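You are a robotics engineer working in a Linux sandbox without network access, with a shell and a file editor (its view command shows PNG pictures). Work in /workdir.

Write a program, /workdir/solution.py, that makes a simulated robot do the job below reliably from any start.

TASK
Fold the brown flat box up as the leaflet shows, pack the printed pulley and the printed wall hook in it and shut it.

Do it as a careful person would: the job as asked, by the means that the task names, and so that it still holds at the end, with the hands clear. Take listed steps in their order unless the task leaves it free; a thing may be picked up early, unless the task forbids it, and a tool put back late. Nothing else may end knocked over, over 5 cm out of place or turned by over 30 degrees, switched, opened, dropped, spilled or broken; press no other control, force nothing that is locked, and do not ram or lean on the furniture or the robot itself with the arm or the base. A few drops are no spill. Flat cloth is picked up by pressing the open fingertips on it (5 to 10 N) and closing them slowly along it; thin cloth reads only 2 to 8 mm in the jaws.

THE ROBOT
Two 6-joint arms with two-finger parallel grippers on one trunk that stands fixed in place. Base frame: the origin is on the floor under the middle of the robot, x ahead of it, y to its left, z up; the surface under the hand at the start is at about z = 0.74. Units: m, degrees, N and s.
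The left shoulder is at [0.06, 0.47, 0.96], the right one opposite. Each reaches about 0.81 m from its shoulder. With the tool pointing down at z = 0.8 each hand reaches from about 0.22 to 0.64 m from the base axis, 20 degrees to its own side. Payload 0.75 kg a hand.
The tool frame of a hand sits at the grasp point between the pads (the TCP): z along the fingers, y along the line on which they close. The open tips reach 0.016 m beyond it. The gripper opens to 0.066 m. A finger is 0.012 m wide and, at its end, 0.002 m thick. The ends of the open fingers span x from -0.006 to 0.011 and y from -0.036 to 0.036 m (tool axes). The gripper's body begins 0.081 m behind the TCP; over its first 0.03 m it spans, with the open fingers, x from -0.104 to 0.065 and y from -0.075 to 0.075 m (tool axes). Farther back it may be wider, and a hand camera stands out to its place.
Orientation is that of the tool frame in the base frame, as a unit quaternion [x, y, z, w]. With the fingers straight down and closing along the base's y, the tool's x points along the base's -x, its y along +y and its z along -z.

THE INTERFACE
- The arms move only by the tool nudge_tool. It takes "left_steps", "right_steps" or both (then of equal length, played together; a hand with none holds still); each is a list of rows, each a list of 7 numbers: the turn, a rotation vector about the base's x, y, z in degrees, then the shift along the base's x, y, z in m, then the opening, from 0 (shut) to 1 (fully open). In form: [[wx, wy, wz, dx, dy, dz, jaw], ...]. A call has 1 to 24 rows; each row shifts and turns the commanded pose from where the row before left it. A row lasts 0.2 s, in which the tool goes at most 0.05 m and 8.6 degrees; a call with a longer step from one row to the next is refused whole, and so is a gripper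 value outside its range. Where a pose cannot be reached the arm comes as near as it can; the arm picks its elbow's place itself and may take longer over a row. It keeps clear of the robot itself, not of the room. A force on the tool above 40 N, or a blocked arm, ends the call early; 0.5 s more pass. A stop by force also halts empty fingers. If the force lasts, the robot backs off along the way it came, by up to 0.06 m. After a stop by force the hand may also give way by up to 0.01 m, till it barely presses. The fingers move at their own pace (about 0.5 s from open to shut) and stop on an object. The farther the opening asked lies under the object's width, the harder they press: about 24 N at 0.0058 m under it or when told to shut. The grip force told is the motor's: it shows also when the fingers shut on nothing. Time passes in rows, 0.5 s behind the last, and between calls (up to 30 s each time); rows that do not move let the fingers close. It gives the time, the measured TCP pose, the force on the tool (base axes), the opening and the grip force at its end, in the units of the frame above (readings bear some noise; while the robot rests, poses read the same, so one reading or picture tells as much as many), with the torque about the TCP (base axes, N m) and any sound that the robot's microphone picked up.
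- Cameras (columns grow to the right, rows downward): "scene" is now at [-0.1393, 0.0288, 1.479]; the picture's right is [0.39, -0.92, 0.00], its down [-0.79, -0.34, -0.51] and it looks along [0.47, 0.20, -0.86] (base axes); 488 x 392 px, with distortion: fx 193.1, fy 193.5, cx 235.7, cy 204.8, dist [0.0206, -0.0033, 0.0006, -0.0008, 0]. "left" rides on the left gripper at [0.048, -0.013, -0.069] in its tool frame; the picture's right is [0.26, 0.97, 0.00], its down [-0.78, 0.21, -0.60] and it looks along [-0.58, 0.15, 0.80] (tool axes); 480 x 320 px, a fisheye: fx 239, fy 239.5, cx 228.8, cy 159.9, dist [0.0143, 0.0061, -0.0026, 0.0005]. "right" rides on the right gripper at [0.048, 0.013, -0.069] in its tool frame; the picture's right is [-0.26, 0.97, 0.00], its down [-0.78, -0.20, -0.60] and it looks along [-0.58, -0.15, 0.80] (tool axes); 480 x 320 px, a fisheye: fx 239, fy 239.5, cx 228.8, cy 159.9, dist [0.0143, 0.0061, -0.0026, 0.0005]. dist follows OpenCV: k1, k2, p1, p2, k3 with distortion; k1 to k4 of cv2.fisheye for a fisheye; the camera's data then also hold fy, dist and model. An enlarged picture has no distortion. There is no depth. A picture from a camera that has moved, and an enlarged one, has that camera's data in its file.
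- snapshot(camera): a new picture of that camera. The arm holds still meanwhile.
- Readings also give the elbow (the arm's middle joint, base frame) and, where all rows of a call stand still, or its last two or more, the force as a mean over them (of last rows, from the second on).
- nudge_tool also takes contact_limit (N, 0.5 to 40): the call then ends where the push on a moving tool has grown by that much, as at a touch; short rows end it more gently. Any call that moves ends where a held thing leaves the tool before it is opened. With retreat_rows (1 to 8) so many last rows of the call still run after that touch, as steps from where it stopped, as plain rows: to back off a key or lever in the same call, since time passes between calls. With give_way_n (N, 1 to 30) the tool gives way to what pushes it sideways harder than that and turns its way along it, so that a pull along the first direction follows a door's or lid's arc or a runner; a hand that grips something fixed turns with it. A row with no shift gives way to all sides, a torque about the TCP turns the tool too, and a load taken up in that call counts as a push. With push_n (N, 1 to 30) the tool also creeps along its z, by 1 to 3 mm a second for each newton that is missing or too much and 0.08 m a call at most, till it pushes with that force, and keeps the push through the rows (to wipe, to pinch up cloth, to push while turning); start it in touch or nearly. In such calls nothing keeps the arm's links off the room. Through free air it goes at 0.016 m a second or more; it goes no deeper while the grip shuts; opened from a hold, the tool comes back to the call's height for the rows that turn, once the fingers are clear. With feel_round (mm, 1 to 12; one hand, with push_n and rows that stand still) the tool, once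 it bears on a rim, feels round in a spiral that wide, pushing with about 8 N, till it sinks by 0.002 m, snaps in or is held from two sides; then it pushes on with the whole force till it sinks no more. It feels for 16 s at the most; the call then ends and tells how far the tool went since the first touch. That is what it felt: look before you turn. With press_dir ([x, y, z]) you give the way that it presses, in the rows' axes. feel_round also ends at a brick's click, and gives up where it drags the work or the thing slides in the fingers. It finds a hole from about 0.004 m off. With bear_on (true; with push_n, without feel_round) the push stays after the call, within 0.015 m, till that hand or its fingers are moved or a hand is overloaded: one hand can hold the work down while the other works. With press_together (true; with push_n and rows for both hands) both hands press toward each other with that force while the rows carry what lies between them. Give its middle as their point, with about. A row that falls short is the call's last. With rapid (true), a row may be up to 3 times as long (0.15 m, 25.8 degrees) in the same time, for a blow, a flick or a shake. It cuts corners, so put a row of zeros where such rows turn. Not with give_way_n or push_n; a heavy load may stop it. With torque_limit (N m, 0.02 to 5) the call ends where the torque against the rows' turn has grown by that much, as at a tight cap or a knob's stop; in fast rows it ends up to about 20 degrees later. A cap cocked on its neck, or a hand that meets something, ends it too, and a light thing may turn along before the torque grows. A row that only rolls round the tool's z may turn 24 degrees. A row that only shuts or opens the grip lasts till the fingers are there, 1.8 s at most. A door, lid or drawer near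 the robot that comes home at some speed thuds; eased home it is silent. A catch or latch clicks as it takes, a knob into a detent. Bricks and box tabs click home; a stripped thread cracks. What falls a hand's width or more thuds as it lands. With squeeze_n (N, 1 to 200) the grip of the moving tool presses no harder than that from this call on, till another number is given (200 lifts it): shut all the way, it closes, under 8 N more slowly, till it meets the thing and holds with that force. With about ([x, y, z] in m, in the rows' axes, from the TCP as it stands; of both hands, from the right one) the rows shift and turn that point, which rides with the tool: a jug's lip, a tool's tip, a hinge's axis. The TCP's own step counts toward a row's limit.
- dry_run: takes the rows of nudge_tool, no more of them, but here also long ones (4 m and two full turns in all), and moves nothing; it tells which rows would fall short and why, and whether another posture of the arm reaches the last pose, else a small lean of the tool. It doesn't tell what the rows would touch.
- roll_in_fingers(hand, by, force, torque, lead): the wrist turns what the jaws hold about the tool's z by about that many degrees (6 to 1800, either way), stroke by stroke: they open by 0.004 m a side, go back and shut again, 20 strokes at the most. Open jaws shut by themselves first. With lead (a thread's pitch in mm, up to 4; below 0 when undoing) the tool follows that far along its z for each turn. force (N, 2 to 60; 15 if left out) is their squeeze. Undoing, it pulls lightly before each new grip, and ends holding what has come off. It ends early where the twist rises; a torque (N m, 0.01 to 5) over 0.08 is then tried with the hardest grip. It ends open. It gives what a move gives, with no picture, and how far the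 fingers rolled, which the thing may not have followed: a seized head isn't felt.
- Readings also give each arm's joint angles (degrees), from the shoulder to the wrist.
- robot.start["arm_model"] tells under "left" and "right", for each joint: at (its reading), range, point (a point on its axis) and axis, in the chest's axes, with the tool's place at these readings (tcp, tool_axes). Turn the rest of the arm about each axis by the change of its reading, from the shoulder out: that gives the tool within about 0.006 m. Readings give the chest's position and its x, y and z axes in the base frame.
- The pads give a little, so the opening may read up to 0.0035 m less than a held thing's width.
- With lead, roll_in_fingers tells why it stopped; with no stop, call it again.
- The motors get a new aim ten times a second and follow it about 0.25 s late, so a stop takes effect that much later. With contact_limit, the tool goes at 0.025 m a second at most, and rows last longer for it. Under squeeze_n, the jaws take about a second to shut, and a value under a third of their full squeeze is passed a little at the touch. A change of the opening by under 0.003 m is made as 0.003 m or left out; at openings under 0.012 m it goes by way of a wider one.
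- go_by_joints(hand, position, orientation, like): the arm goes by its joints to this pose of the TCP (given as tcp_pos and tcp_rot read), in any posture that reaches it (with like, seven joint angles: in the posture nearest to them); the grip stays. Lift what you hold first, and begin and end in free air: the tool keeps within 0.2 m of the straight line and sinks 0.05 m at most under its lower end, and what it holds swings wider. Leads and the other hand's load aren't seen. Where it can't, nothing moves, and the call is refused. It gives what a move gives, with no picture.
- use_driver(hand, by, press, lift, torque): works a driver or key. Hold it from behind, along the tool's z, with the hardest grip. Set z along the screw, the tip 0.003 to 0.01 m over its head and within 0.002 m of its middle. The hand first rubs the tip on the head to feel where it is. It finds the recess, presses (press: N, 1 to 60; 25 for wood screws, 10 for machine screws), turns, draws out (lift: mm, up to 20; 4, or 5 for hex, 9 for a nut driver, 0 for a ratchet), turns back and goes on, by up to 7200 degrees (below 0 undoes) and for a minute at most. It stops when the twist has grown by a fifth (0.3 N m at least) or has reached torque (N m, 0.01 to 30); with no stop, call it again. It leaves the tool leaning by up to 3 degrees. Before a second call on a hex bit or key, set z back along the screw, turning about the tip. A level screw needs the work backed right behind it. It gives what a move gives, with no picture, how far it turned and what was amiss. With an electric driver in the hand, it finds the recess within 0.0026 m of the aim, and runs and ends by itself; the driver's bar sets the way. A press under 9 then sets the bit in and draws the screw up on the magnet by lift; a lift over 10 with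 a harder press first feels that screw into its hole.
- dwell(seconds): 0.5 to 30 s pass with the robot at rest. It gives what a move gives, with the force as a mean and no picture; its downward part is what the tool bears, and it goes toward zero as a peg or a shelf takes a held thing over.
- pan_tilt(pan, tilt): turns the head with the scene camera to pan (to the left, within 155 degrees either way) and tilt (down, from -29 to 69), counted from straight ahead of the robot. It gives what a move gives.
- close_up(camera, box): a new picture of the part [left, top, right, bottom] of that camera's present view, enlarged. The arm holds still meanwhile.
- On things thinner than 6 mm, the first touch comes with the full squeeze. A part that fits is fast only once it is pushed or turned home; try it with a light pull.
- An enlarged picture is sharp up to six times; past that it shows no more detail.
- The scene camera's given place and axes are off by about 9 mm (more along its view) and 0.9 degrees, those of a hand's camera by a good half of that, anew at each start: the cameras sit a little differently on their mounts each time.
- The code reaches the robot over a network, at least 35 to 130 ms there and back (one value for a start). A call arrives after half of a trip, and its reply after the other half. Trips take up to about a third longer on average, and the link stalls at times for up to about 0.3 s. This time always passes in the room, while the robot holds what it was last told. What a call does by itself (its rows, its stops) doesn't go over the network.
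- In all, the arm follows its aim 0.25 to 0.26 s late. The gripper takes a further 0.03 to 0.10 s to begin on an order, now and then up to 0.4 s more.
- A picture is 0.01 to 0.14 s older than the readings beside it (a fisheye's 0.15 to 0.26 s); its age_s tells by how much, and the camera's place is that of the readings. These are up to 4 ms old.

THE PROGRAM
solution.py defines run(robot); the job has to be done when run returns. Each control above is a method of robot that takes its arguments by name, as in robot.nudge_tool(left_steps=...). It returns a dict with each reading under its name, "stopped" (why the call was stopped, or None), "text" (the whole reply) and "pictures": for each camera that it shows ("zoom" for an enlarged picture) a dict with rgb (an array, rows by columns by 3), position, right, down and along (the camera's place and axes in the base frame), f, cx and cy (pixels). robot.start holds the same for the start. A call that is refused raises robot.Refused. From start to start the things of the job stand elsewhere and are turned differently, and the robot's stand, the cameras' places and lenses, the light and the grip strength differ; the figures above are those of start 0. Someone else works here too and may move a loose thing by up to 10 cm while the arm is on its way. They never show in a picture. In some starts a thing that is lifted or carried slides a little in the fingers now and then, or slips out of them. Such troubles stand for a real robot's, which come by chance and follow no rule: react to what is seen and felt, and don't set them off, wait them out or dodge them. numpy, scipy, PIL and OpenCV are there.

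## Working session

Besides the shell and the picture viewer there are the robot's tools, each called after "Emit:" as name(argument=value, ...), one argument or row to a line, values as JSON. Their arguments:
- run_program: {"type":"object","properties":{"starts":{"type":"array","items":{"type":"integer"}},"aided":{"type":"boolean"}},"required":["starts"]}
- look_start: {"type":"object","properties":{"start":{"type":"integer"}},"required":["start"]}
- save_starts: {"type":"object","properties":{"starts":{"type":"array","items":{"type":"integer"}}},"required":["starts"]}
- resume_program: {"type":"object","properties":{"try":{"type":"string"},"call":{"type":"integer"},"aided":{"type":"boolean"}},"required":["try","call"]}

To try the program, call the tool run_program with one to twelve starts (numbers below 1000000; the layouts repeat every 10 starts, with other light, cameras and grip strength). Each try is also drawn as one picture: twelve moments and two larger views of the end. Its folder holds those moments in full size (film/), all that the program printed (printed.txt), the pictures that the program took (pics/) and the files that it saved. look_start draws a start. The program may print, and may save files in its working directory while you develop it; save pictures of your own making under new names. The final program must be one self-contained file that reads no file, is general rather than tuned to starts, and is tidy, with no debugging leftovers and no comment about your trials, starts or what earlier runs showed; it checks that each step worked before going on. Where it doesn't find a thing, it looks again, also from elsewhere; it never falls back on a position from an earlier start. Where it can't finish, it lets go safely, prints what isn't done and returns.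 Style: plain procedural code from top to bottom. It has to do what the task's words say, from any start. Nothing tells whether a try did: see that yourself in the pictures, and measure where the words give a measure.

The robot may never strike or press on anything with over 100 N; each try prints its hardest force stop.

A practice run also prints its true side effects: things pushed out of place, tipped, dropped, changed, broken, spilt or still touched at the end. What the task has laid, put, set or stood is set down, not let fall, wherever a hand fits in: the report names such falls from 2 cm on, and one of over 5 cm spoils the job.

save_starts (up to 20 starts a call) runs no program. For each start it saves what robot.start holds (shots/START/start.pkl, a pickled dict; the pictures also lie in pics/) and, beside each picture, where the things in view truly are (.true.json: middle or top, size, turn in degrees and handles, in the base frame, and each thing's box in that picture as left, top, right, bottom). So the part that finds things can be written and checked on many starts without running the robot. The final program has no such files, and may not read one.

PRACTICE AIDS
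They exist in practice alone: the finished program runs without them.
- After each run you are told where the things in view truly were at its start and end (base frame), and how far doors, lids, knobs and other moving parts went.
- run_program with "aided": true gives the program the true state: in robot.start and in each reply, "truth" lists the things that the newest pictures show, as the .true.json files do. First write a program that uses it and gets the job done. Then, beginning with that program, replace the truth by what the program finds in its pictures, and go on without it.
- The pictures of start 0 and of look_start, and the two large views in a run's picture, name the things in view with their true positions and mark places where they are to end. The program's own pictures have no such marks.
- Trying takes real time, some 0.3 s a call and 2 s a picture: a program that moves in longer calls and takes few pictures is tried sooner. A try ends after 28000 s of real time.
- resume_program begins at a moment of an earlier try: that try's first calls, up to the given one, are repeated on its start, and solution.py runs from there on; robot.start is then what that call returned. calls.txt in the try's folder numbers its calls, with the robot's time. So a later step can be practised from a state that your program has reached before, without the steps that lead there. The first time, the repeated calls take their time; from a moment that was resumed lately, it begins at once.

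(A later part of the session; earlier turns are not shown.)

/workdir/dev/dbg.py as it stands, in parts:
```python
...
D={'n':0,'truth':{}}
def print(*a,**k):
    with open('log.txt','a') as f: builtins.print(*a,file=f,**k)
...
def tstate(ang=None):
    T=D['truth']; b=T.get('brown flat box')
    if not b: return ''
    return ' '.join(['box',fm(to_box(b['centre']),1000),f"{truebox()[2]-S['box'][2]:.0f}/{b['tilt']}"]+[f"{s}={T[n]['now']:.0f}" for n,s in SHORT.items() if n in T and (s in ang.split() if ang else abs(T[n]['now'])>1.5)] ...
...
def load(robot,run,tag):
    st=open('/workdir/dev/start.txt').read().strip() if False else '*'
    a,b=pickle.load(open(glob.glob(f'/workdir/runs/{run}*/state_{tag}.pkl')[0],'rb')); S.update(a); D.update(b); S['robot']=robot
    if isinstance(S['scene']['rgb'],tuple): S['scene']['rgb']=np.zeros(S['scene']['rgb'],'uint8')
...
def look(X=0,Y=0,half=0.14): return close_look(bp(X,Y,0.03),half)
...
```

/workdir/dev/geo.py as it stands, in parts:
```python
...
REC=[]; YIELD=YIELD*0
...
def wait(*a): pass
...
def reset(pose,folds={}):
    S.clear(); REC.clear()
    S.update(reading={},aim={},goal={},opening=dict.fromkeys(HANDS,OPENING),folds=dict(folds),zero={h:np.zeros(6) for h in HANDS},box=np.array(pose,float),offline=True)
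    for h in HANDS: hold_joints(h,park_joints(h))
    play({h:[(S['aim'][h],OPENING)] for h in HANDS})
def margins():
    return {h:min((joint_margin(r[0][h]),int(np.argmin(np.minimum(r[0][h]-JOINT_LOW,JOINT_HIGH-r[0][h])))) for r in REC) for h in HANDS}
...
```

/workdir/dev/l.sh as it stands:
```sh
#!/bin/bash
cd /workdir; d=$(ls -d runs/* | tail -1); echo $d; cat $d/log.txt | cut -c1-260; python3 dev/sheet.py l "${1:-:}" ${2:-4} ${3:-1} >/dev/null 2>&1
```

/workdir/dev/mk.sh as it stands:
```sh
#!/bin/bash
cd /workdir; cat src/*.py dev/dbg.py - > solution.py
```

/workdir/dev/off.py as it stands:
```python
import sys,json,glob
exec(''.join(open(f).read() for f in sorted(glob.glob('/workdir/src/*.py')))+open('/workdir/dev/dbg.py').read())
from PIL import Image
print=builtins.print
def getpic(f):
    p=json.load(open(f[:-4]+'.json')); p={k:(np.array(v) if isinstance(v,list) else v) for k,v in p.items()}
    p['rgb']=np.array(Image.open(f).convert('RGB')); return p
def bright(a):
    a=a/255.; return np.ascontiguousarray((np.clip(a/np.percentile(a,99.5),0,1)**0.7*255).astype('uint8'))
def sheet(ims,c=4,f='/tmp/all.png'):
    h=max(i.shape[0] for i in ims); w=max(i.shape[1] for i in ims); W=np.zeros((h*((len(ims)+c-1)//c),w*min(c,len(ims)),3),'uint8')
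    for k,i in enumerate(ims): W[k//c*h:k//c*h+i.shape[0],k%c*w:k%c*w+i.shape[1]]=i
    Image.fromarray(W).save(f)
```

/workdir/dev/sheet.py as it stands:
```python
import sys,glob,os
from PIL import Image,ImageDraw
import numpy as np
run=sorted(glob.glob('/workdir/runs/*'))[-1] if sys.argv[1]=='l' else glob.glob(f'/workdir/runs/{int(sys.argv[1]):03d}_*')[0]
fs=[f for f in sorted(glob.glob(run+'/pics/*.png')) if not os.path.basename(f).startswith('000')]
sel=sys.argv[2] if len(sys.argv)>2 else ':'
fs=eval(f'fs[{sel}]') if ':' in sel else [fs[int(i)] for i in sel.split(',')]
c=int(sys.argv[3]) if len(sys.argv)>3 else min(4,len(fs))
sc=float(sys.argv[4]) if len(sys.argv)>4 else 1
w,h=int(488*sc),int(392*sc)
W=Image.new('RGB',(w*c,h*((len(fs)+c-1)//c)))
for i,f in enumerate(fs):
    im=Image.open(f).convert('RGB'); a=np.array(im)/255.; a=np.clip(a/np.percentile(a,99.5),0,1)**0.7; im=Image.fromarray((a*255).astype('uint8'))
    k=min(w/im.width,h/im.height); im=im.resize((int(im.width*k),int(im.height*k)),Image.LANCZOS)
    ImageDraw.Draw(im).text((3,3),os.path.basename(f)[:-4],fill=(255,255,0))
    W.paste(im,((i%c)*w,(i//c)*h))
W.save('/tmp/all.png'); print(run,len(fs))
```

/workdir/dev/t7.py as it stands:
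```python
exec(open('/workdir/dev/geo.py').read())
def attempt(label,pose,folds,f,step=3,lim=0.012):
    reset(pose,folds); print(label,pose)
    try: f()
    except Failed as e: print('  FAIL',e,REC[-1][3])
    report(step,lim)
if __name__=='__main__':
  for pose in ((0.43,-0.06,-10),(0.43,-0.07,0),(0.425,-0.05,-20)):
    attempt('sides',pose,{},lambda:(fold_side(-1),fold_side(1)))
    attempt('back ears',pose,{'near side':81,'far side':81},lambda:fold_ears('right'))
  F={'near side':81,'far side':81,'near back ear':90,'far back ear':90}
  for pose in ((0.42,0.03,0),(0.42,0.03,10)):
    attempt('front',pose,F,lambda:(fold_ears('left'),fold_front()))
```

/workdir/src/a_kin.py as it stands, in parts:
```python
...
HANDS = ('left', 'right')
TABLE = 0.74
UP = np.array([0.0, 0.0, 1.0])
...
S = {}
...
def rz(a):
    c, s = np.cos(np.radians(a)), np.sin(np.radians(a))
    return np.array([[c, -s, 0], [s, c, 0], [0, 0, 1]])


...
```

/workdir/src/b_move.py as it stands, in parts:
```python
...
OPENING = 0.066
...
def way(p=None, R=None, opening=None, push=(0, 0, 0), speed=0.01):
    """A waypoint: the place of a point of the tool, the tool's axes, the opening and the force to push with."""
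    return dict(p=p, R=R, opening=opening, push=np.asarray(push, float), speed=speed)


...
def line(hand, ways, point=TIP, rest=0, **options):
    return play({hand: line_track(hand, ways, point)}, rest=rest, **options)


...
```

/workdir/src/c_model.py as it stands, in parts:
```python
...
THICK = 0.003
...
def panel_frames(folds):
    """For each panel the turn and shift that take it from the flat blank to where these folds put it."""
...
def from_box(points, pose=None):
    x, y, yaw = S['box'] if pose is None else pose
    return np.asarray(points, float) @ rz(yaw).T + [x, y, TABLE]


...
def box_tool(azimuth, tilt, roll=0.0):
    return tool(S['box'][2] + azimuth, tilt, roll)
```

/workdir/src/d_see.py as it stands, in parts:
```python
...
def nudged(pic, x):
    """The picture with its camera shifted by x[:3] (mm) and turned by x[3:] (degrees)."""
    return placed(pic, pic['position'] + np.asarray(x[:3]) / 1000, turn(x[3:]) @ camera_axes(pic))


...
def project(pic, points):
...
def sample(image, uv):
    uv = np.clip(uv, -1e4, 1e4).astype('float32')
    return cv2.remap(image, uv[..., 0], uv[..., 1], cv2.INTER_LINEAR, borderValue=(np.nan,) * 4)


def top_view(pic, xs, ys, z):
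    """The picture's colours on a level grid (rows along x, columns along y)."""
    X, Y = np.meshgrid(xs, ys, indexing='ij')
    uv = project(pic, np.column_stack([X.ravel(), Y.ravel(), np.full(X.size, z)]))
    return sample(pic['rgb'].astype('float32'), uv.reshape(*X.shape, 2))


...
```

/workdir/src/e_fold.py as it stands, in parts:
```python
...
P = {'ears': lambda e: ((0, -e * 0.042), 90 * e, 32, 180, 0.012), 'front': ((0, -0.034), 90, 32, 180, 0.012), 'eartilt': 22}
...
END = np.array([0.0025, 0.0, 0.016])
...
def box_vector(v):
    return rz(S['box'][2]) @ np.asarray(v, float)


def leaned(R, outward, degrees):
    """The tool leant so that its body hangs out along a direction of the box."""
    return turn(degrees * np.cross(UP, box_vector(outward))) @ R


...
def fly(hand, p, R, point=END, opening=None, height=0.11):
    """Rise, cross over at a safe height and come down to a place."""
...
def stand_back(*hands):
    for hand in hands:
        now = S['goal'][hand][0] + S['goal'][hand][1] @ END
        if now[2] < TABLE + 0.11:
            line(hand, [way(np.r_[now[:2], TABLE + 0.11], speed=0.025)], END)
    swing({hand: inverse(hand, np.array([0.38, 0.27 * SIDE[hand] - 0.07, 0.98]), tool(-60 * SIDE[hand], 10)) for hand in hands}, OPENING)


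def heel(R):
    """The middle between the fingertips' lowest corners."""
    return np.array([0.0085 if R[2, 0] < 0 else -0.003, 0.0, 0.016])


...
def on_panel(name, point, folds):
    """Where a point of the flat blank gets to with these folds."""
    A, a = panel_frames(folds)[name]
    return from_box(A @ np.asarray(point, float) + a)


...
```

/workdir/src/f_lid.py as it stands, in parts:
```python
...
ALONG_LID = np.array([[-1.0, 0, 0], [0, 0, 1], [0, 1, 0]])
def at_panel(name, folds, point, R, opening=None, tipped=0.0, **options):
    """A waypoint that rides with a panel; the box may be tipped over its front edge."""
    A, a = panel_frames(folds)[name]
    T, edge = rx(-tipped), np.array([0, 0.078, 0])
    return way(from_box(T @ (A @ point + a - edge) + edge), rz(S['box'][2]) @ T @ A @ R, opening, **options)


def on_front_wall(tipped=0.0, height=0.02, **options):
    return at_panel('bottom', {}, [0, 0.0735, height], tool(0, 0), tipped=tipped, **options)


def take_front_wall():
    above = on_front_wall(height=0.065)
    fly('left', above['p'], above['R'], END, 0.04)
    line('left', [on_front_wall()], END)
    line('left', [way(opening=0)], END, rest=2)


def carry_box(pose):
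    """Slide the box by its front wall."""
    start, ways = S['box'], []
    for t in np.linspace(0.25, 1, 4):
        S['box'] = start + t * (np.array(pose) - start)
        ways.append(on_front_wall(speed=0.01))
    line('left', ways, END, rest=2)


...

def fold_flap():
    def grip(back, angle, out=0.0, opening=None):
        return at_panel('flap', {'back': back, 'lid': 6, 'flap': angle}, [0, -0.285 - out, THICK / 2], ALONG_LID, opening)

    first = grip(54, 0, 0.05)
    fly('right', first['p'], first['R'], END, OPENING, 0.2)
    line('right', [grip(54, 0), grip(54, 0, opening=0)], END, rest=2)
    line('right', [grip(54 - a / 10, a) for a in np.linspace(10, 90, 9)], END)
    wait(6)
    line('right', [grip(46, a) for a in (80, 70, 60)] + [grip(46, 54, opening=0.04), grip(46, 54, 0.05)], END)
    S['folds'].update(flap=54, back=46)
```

View /tmp/all.png

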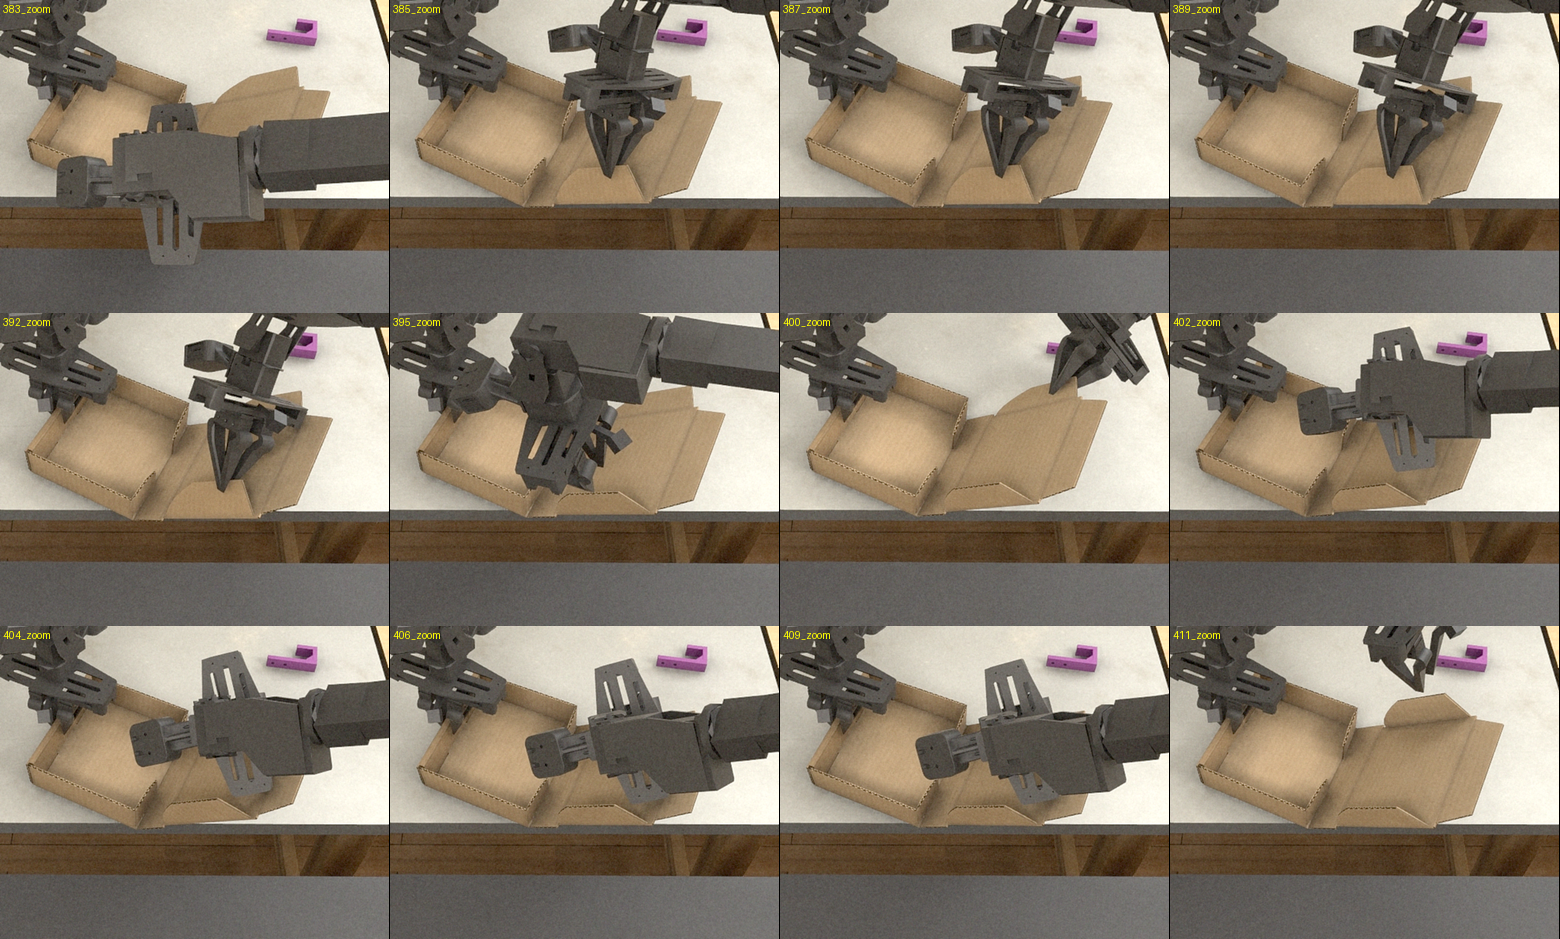

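```bash
cd /workdir; python3 - <<'EOF'
s=open('src/f_lid.py').read()
a=s.index('def fold_flap')
s=s[:a]+'''def fold_flap():
    R = rz(P['flaplean']) @ ALONG_LID

    def grip(angle, out=0.0, opening=None):
        return at_panel('flap', {**S['folds'], 'flap': angle}, [0, -0.288, THICK / 2] - out * R[:, 2], R, opening)

    first = grip(0, 0.04)
    fly('right', first['p'], first['R'], END, OPENING, 0.22)
    line('right', [grip(0), grip(0, opening=0)], END, rest=2)
    line('right', [grip(a) for a in np.linspace(10, 98, 9)], END)
    wait(8)
    line('right', [grip(a) for a in (85, 72, 60)] + [grip(56, opening=0.04), grip(56, 0.04)], END)
    S['folds'].update(flap=56)


def lower_lid():
    """With the left hand on the front wall, the right one pushes the lid over near its hinge till the wings are inside."""
    def behind(back, lid, along, tilt, force=0.0, clear=0.0):
        R = leaned(box_tool(0, 0), (0, -1, 0), tilt)
        A, a = panel_frames({'back': back, 'lid': lid})['lid']
        tip = from_box(A @ [0, -0.1247 - along, -clear] + a)
        return way(tip - 0.032 * R[:, 1], R, 0.06, force * box_vector(A[:, 2]), 0.008)

    R = box_tool(-90, 55, 180)
    fly('left', from_box([0, 0.075, 0.07]), R, heel(R), OPENING)
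    line('left', [way(from_box([0, 0.075, 0.051])), way(push=-7 * UP)], heel(R), rest=1)
    first = behind(40, 0, 0.125, 60, clear=0.025)
    fly('right', first['p'], first['R'], END, first['opening'], 0.2)
    line('right', [behind(*w) for w in ((42, 0, 0.125, 60), (55, 0, 0.11, 58, 0.3), (68, 0, 0.09, 55, 0.6), (80, 0, 0.07, 52, 1),
                                        (90, 0, 0.052, 50, 1.3), (90, 15, 0.05, 48, 2.5), (90, 30, 0.05, 46, 2.5))], END)
    line('right', [behind(90, 42, 0.05, 44, 2.5)], END, rest=1)
    line('right', [behind(90, 52, 0.05, 42, 3)], END, rest=1)
    line('right', [behind(90, 62, 0.05, 40, 3)], END, rest=1)
    line('left', [way(from_box([0, 0.075, 0.053])), way(from_box([0, 0.13, 0.06]))], heel(R))


def tuck_flap():
    """One finger of the left hand bears the lid down while the other bends the flap in behind the front wall."""
    def straddle(lid, flap, force=0.0, above=0.0, down=1.0):
        frames = panel_frames({'back': 89, 'lid': lid, 'flap': flap})
        top, front = (frames[name][0] @ [0, y, 0] + frames[name][1] for name, y in (('lid', -0.2376), ('flap', -0.2946)))
        lean = np.degrees(np.arctan2(top[2] - front[2], front[1] - top[1]))
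        return way(from_box((top + front) / 2 + above * UP), leaned(box_tool(0, 0), (0, 1, 0), lean), np.linalg.norm(top - front),
                   box_vector([0, -force, -down]), 0.005)

    def on_top(lid, lean, down):
        R = leaned(box_tool(0, 0), (0, 1, 0), lean)
        top = on_panel('lid', [0, -0.2376, 0], {'back': 90, 'lid': lid})
        return way(top + 0.03 * R[:, 1], R, 0.06, -down * UP, 0.005)

    first = straddle(62, 54, 0, 0.03, 0)
    fly('left', first['p'], first['R'], END, first['opening'], 0.16)
    line('left', [straddle(62, 54, 0, 0, 0), straddle(66, 58, 0.3)], END, rest=1)
    line('left', [straddle(66, 70, 1.5), straddle(67, 85, 3), straddle(69, 103, 4.5)], END, rest=1)
    line('left', [straddle(74, 103, 4), straddle(78, 100, 3.5)], END, rest=1)
    line('left', [on_top(80, 20, 1.5), on_top(90, 0, 3)], END, rest=1)
    line('left', [on_top(90, 0, 9)], END, rest=1)
    stand_back('right')
    wait(10)
    line('left', [on_top(90, 0, 0), on_top(80, 0, 0)], END)
    stand_back('left')
'''
s=s.replace("    line('left', ways, END, rest=2)\n","    line('left', ways + [way(push=-5 * UP)], END, rest=2)\n")
open('src/f_lid.py','w').write(s)
EOF
cat > /tmp/t.py <<'EOF'
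__name__='x'
exec(open('/workdir/dev/t7.py').read())
F={n:90 for n in ('near side','far side','near back ear','far back ear','near front ear','far front ear','front','top','inner')}
F.update({'back':43,'near wing':85,'far wing':85})
LO,HI=np.array([-170,-100,30,-170,20,-165]),np.array([170,62,160,170,118,165])
def score(pose,f):
    reset(pose,F)
    try: f()
    except Failed: return -99,''
    best=(99,'')
    for q,_,_,tag in REC:
        if 'stand_back' in tag or 'fly' in tag: continue
        for h in HANDS:
            if tag[0] in (h[0],'b'):
                m=np.minimum(q[h]-LO,HI-q[h]); best=min(best,(round(m.min()),h[0]+str(m.argmin())))
    return best
if __name__=='x' and 'nosearch' not in globals():
  for lean in (-40,-20,0,20,40):
    P['flaplean']=lean
    print(lean,[(p,score(p,fold_flap)) for p in ((0.38,0.05,-25),(0.39,0.02,-10),(0.39,0,0),(0.39,-0.02,10))])
  res=[(score(p,lambda:(lower_lid(),tuck_flap())),p) for p in itertools.product((0.39,0.42,0.45),(-0.02,0.02,0.06),(-25,-10,5,20))]
  print(sorted(res)[::-1][:10])
EOF
python3 /tmp/t.py
```

```text
-40 [((0.38, 0.05, -25), (-99, '')), ((0.39, 0.02, -10), (-99, '')), ((0.39, 0, 0), (-99, '')), ((0.39, -0.02, 10), (-99, ''))]
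-20 [((0.38, 0.05, -25), (-99, '')), ((0.39, 0.02, -10), (-12, 'r4')), ((0.39, 0, 0), (2, 'r4')), ((0.39, -0.02, 10), (13, 'r4'))]
0 [((0.38, 0.05, -25), (-99, '')), ((0.39, 0.02, -10), (-3, 'r4')), ((0.39, 0, 0), (5, 'r4')), ((0.39, -0.02, 10), (13, 'r4'))]
20 [((0.38, 0.05, -25), (-99, '')), ((0.39, 0.02, -10), (-99, '')), ((0.39, 0, 0), (-99, '')), ((0.39, -0.02, 10), (-99, ''))]
40 [((0.38, 0.05, -25), (-99, '')), ((0.39, 0.02, -10), (-99, '')), ((0.39, 0, 0), (-99, '')), ((0.39, -0.02, 10), (-99, ''))]
[((14, 'l4'), (0.42, 0.06, 5)), ((14, 'l4'), (0.42, 0.02, 5)), ((12, 'r1'), (0.45, 0.06, 5)), ((11, 'l4'), (0.39, 0.06, 5)), ((11, 'l4'), (0.39, 0.02, 5)), ((11, 'l4'), (0.39, -0.02, 5)), ((9, 'r4'), (0.45, 0.06, -10)), ((7, 'l2'), (0.45, 0.02, 5)), ((6, 'r4'), (0.42, 0.06, -10)), ((6, 'r4'), (0.42, 0.02, -10))]
```

```bash
cd /workdir; sed -i "s/R = rz(P\['flaplean'\]) @ ALONG_LID/R = rz(-10) @ ALONG_LID/" src/f_lid.py; cat > dev/t8.py <<'EOF'
__name__='x'
exec(open('/workdir/dev/t7.py').read())
F={n:90 for n in ('near side','far side','near back ear','far back ear','near front ear','far front ear','front','top','inner')}
F.update({'back':42,'near wing':85,'far wing':85})
def f():
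    take_front_wall(); stand_back('right'); carry_box((0.39,-0.02,10)); fold_flap(); stand_back('right'); carry_box((0.42,0.03,5))
    line('left',[way(opening=0.04),on_front_wall(height=0.07)],END); lower_lid(); S['folds'].update(back=90,lid=64); tuck_flap()
S['depth']=2
attempt('lid',(0.38,0.05,-25),F,f,lim=0.012)
print(margins())
EOF
python3 dev/t8.py | grep -v 'lfing -[57] fing-1 [a-z]* [0-9]*$';  dev/mk.sh <<'EOF'
def run(robot):
    load(robot,'043_start6',346); D['n']+=1
    S['folds'].update({'back':42})
    try:
        D['film']=['lower_lid','tuck_flap']; D['ang']='B L wN wF P'; D['at']=(0,-0.03,0.17)
        stand_back('right'); carry_box((0.39,-0.02,10)); fold_flap(); stand_back('right'); carry_box((0.42,0.03,5))
        line('left',[way(opening=0.04),on_front_wall(height=0.07)],END)
        lower_lid(); tuck_flap(); wait(10); look(); print(tstate())
    except Failed as e: print('FAILED',e); look()
EOF
```

```text
lid (0.38, 0.05, -25)
  l f:2 lbox 11 cam flap 258 | rbox -10 rail lid 195 | rfing 3 fing-1 back 204
  r f:2 lbox 11 cam flap 261 | lfing -0 fing+1 top 144 | rbox -20 brack flap 180
rows 292
{'left': (np.float64(20.998252124554902), 1), 'right': (np.float64(25.839259550766563), 1)}
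```

Emit:
resume_program(
  try="043_start6",
  call=347,
  aided=true,
)

```text
start 6: the program ran to its end; ended at 811 s after 51 calls; force stops 0; side effects: none; picture: runs/044_start6/film.png
truly, at the start (base frame, m): brown flat box middle [0.434, 0.014, 0.741], turned 170.0 degrees; printed pulley middle [0.653, 0.134, 0.749], turned 99.0 degrees; brown flat box inside top [0.434, 0.012, 0.743], turned 170.0 degrees; printed wall hook middle [0.566, -0.216, 0.749], turned -100.0 degrees; brown flat box lid middle [0.4, -0.18, 0.741], turned to 0.0 degrees (shut 90.0, open 0.0); brown flat box lid flap middle [0.384, -0.269, 0.741], turned to 0.0 degrees (shut 90.0, open 0.0); brown flat box right lid wing middle [0.306, -0.166, 0.741], turned to 0.0 degrees (shut 90.0, open 0.0); planet gear middle [0.385, 0.695, 0.752], turned 101.0 degrees; brown flat box left lid wing middle [0.494, -0.199, 0.741], turned to 0.0 degrees (shut 90.0, open 0.0); brown flat box back wall middle [0.417, -0.086, 0.741], turned to -0.0 degrees (shut 90.0, open 0.0); planet gear middle [0.41, 0.772, 0.752], turned 112.0 degrees; brown flat box right back ear middle [0.313, -0.067, 0.741], turned to 0.0 degrees (shut 90.0, open 0.0); brown flat box left back ear middle [0.521, -0.103, 0.741], turned to 0.0 degrees (shut 90.0, open 0.0); sun gear middle [0.385, 0.535, 0.769], turned -83.0 degrees; brown flat box right side middle [0.33, 0.032, 0.741], turned to -0.0 degrees (shut 90.0, open 0.0); ring gear middle [0.56, 0.715, 0.748], turned -90.0 degrees
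truly, at the end (base frame, m): brown flat box middle [0.42, 0.036, 0.741], turned -175.0 degrees; printed pulley middle [0.653, 0.134, 0.749], turned 99.0 degrees; brown flat box inside top [0.42, 0.034, 0.743], turned -175.0 degrees; printed wall hook middle [0.566, -0.216, 0.749], turned -100.0 degrees; brown flat box wall top middle [0.414, 0.109, 0.79], turned to 80.6 degrees (shut 90.0, open 0.0); brown flat box front wall middle [0.413, 0.112, 0.766], turned to 89.5 degrees (shut 90.0, open 0.0); brown flat box inner wall middle [0.414, 0.105, 0.767], turned to 98.4 degrees (shut 90.0, open 0.0); brown flat box right front ear middle [0.361, 0.104, 0.766], turned to 89.6 degrees (shut 90.0, open 0.0); brown flat box lid flap middle [0.414, 0.101, 0.763], turned to 84.9 degrees (shut 90.0, open 0.0); brown flat box lid middle [0.42, 0.029, 0.786], turned to 94.9 degrees (shut 90.0, open 0.0); pin cap middle [0.375, 0.345, 0.746], turned 90.0 degrees; folded teal t-shirt middle [0.392, -0.515, 0.771], turned -89.0 degrees; brown flat box right side middle [0.339, 0.029, 0.766], turned to 89.7 degrees (shut 90.0, open 0.0); brown flat box right lid wing middle [0.343, 0.024, 0.768], turned to 87.8 degrees (shut 90.0, open 0.0); folded teal t-shirt middle [0.395, -0.511, 0.75], turned -91.0 degrees; brown flat box left lid wing middle [0.498, 0.038, 0.768], turned to 87.8 degrees (shut 90.0, open 0.0)
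truly, parts that move: brown flat box lid turns from 90 (shut) to 0 (open) degrees: 0 at the start, -0.5 to 94.9 on the way, 94.9 at the end; brown flat box lid flap turns from 90 (shut) to 0 (open) degrees: 0 at the start, -4.8 to 102.4 on the way, 84.9 at the end; brown flat box right lid wing turns from 90 (shut) to 0 (open) degrees: 0 at the start, 0 to 143.3 on the way, 87.8 at the end; brown flat box left lid wing turns from 90 (shut) to 0 (open) degrees: 0 at the start, 0 to 140.3 on the way, 87.8 at the end; brown flat box back wall turns from 90 (shut) to 0 (open) degrees: -0 at the start, -0 to 90.6 on the way, 87.8 at the end; brown flat box right back ear turns from 90 (shut) to 0 (open) degrees: 0 at the start, 0 to 91.2 on the way, 89.7 at the end; brown flat box left back ear turns from 90 (shut) to 0 (open) degrees: 0 at the start, 0 to 91.2 on the way, 89.7 at the end; brown flat box right side turns from 90 (shut) to 0 (open) degrees: -0 at the start, -0 to 89.7 on the way, 89.7 at the end
```

```bash
cd /workdir; dev/l.sh 1: 5 0.7
```

```text
runs/044_start6
349 carry_box:6 l [2 74 20] e [2 0 -0] F [6 -5 15] g8/22 box [6 1 1] 0/0 B=40.3 L=-0.3 wN=85.3 wF=83.5 P=-1.4
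352 fold_flap:8 r [0 -233 142] e [0 1 -1] F [-10 -0 2] g2/22 box [6 1 1] 0/0 B=42.0 L=-0.2 wN=85.3 wF=83.5 P=-0.0
353 fold_flap:9 r [1 -204 143] e [1 -1 0] F [-14 -15 3] g2/22 box [6 1 1] 0/0 B=40.3 L=2.9 wN=85.3 wF=83.5 P=96.2
355 fold_flap:11 r [-7 -210 189] e [0 0 0] F [-1 -1 -9] g40/0 box [6 1 1] 0/0 B=40.7 L=0.1 wN=85.3 wF=83.5 P=56.3
357 carry_box:6 l [-1 71 19] e [-1 -3 -1] F [4 -10 16] g8/22 box [3 -2 1] 0/0 B=40.4 L=-0.0 wN=85.3 wF=83.5 P=56.3
358 run:0 l [1 73 67] e [1 -1 -3] F [0 1 -9] g40/0 box [3 -1 1] 0/0 T=81 B=40.3 L=-0.1 wN=85.3 wF=83.5 P=56.2
362 lower_lid:10 l [1 77 47] e [1 2 -4] F [3 -1 13] g66/0 box [3 -1 1] 0/0 B=40.3 L=-0.1 wN=85.3 wF=83.5 P=56.2
367 lower_lid:13 r [1 -76 71] e [1 -1 0] F [-13 -13 5] g60/0 box [3 -1 3] 0/1 bN=90 bF=90 B=90.6 L=30.7 wN=85.3 wF=83.4 P=56.2
369 lower_lid:15 r [2 -69 64] e [2 -2 -1] F [-13 -12 6] g60/0 box [3 -1 3] 0/1 B=90.6 L=44.0 wN=85.3 wF=85.0 P=56.0
371 lower_lid:16 r [1 -65 58] e [1 -3 -2] F [-13 -13 6] g60/0 box [3 -1 2] 0/0 B=90.6 L=54.2 wN=86.9 wF=86.9 P=56.0
373 lower_lid:17 r [1 -61 51] e [1 -3 -3] F [-12 -12 7] g60/0 box [3 -1 2] 0/0 B=90.6 L=66.1 wN=87.2 wF=87.2 P=56.0
375 lower_lid:18 l [2 129 61] e [2 -1 1] F [11 -6 -11] g66/0 box [1 2 1] 0/0 B=90.5 L=65.9 wN=87.2 wF=87.2 P=55.4
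380 tuck_flap:16 l [-1 50 94] e [-1 -0 -3] F [15 -19 -1] g52/0 box [1 3 1] 0/0 B=90.5 L=67.2 wN=87.2 wF=87.2 P=56.7
382 tuck_flap:17 l [0 42 86] e [0 -2 1] F [9 -6 -4] g38/2 box [2 1 1] 0/0 B=85.3 L=75.1 wN=87.3 wF=87.3 P=102.4
384 tuck_flap:18 l [0 46 68] e [0 -2 2] F [1 2 6] g37/0 box [3 -0 1] 0/0 B=86.3 L=82.4 wN=87.4 wF=87.4 P=100.9
386 tuck_flap:19 l [0 67 49] e [0 0 -2] F [-10 13 4] g60/0 box [2 4 1] 0/0 B=87.5 L=92.9 wN=87.7 wF=87.7 P=86.7
388 tuck_flap:20 l [-1 69 45] e [-1 3 -6] F [1 -1 15] g60/0 box [0 5 1] 0/0 B=88.8 L=93.9 wN=87.8 wF=87.8 P=86.1
393 tuck_flap:23 l [0 65 67] e [0 1 -4] F [0 0 -8] g60/0 box [1 6 1] 0/0 B=87.8 L=94.9 wN=87.8 wF=87.8 P=84.9
box [1 6 1] 0/0 sN=90 sF=90 fN=90 fF=90 bN=90 bF=90 F=90 T=81 I=98 B=88 L=95 wN=88 wF=88 P=85
```

View /tmp/all.png

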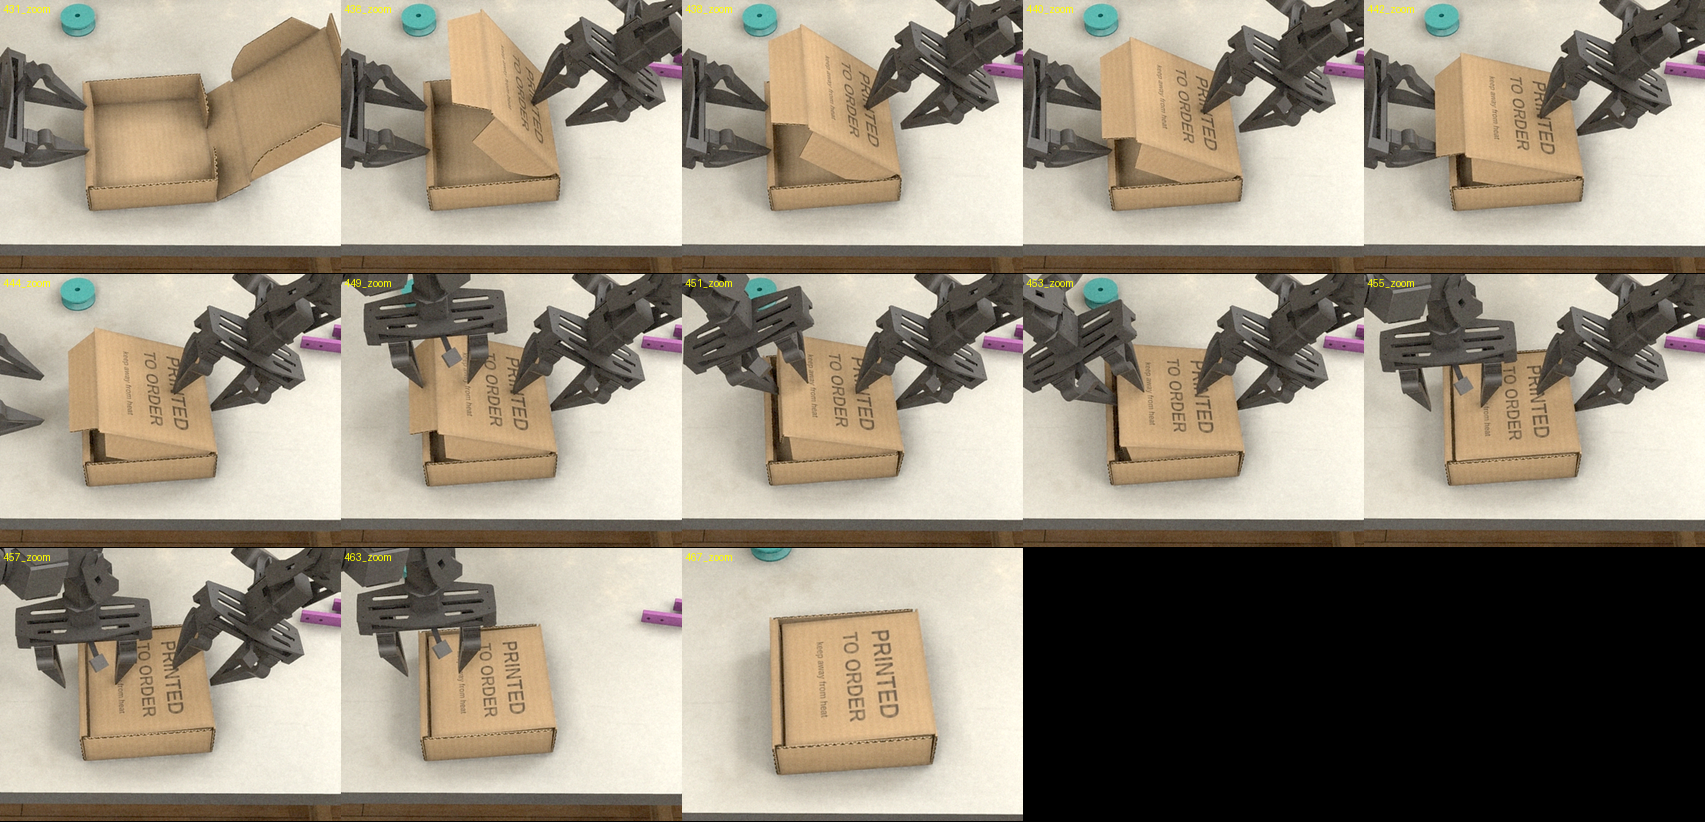

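```bash
cd /workdir; cat > /tmp/t.py <<'EOF'
exec(open('/workdir/dev/off.py').read())
ims=[]
for n in range(10):
    f=glob.glob(f'shots/{n}/pics/*scene.png')[0]; p=getpic(f); T=json.load(open(f[:-4]+'.true.json'))
    T=T if isinstance(T,list) else T['things']
    o=[]
    for t in T:
        if t['name'].startswith('printed'):
            u,v=project(p,np.array(t['centre']))[0]; o.append((t['name'][8:],t.get('size'),p['rgb'][int(v),int(u)].tolist()))
    print(n,o)
    xs=np.arange(0.85,0.2,-0.0025); ys=np.arange(0.5,-0.45,-0.0025)
    ims.append(bright(np.nan_to_num(top_view(p,xs,ys,TABLE))))
sheet(ims,4)
EOF
python3 /tmp/t.py; python3 -c "
import json,glob
T=json.load(open(glob.glob('/workdir/shots/0/pics/*scene.true.json')[0])); T=T if isinstance(T,list) else T['things']
print([t for t in T if 'printed' in t['name']])"
```

```text
0 [('pulley', [0.05, 0.05, 0.019], [28, 82, 73]), ('wall hook', [0.072, 0.036, 0.019], [97, 82, 88])]
1 [('pulley', [0.05, 0.05, 0.019], [50, 108, 101]), ('wall hook', [0.072, 0.036, 0.019], [115, 83, 103])]
2 [('pulley', [0.05, 0.05, 0.019], [81, 96, 96]), ('wall hook', [0.072, 0.036, 0.019], [92, 67, 90])]
3 [('pulley', [0.05, 0.05, 0.019], [40, 107, 108]), ('wall hook', [0.072, 0.036, 0.019], [146, 149, 150])]
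4 [('pulley', [0.05, 0.05, 0.019], [40, 105, 97]), ('wall hook', [0.072, 0.036, 0.019], [145, 138, 127])]
5 [('pulley', [0.05, 0.05, 0.019], [40, 68, 68]), ('wall hook', [0.072, 0.036, 0.019], [46, 19, 42])]
6 [('pulley', [0.05, 0.05, 0.019], [112, 106, 94]), ('wall hook', [0.072, 0.036, 0.019], [134, 129, 116])]
7 [('pulley', [0.05, 0.05, 0.019], [32, 80, 79]), ('wall hook', [0.072, 0.036, 0.019], [118, 112, 110])]
8 [('pulley', [0.05, 0.05, 0.019], [67, 107, 107]), ('wall hook', [0.072, 0.036, 0.019], [86, 48, 90])]
9 [('pulley', [0.05, 0.05, 0.019], [50, 81, 79]), ('wall hook', [0.072, 0.036, 0.019], [84, 74, 75])]
[{'name': 'printed pulley', 'centre': [0.636, 0.155, 0.749], 'size': [0.05, 0.05, 0.019], 'yaw': 121.0, 'tilt': 0, 'foot_top_z': [0.74, 0.759], 'box': [267, 145, 277, 155]}, {'name': 'printed wall hook', 'centre': [0.626, -0.047, 0.749], 'size': [0.072, 0.036, 0.019], 'yaw': -62.0, 'tilt': 0, 'foot_top_z': [0.74, 0.759], 'box': [303, 158, 319, 167]}]
```

View /tmp/all.png

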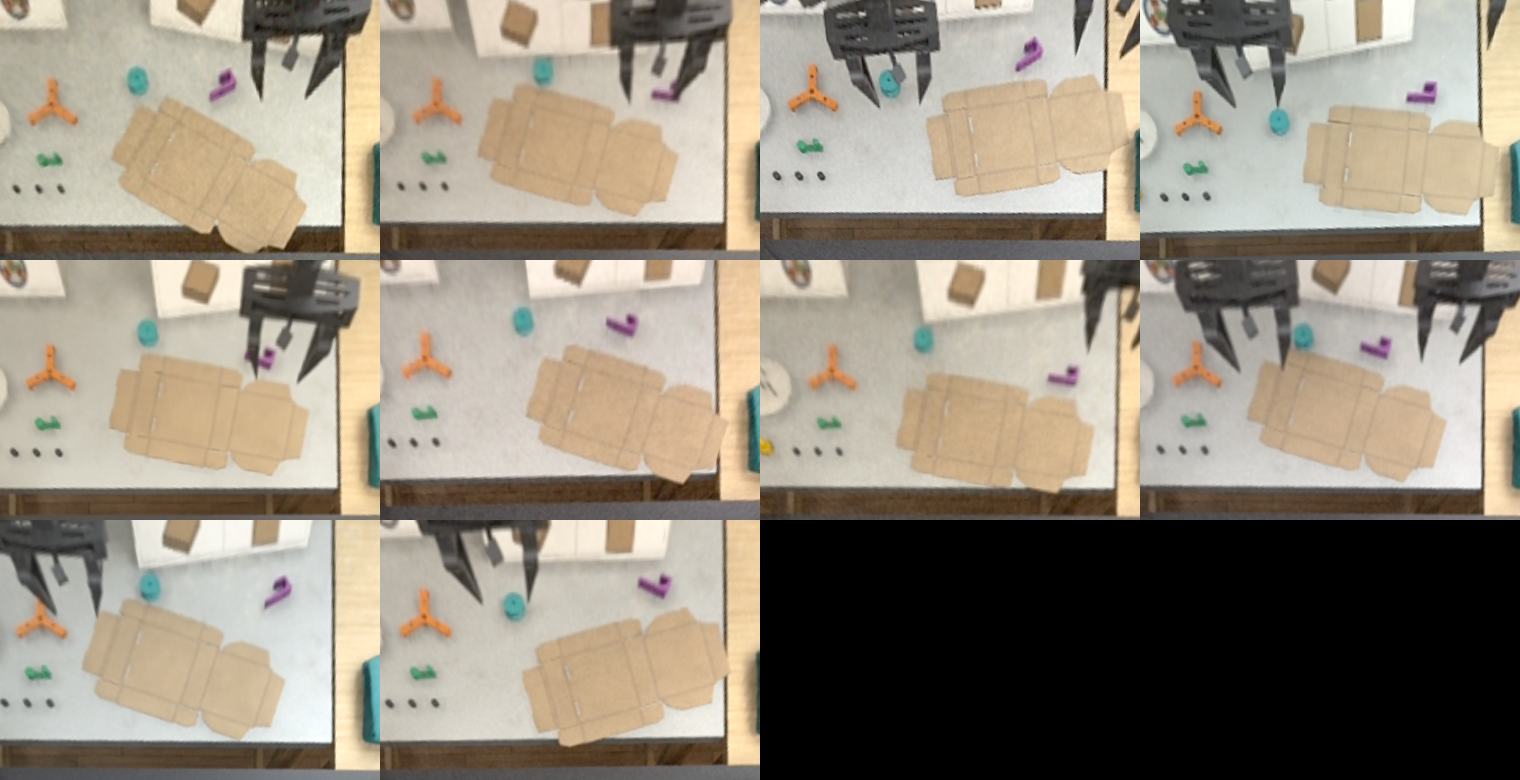

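```bash
cd /workdir; cat > /tmp/t.py <<'EOF'
exec(open('/workdir/dev/off.py').read())
a,_=pickle.load(open('runs/043_start6/state_346.pkl','rb')); S.update(a)
ims=[]
for f,c,yaw in (('runs/043_start6/pics/385_zoom.png',(0.566,-0.216),-100),('runs/044_start6/pics/444_zoom.png',(0.653,0.134),0)):
    p=getpic(f); p=nudged(p,S['mount']['scene'])
    g=np.arange(-0.05,0.05,0.0002); U,V=np.meshgrid(g,-g)
    W=np.stack([U,V,0*U],-1)@rz(yaw).T+[*c,TABLE+0.019]
    im=bright(np.nan_to_num(sample(p['rgb'].astype('float32'),project(p,W.reshape(-1,3)).reshape(500,500,2))))
    im[::50,::3]=0; im[::3,::50]=0; ims.append(im)
sheet(ims,2)
EOF
python3 /tmp/t.py
```

```text
(no output)
```

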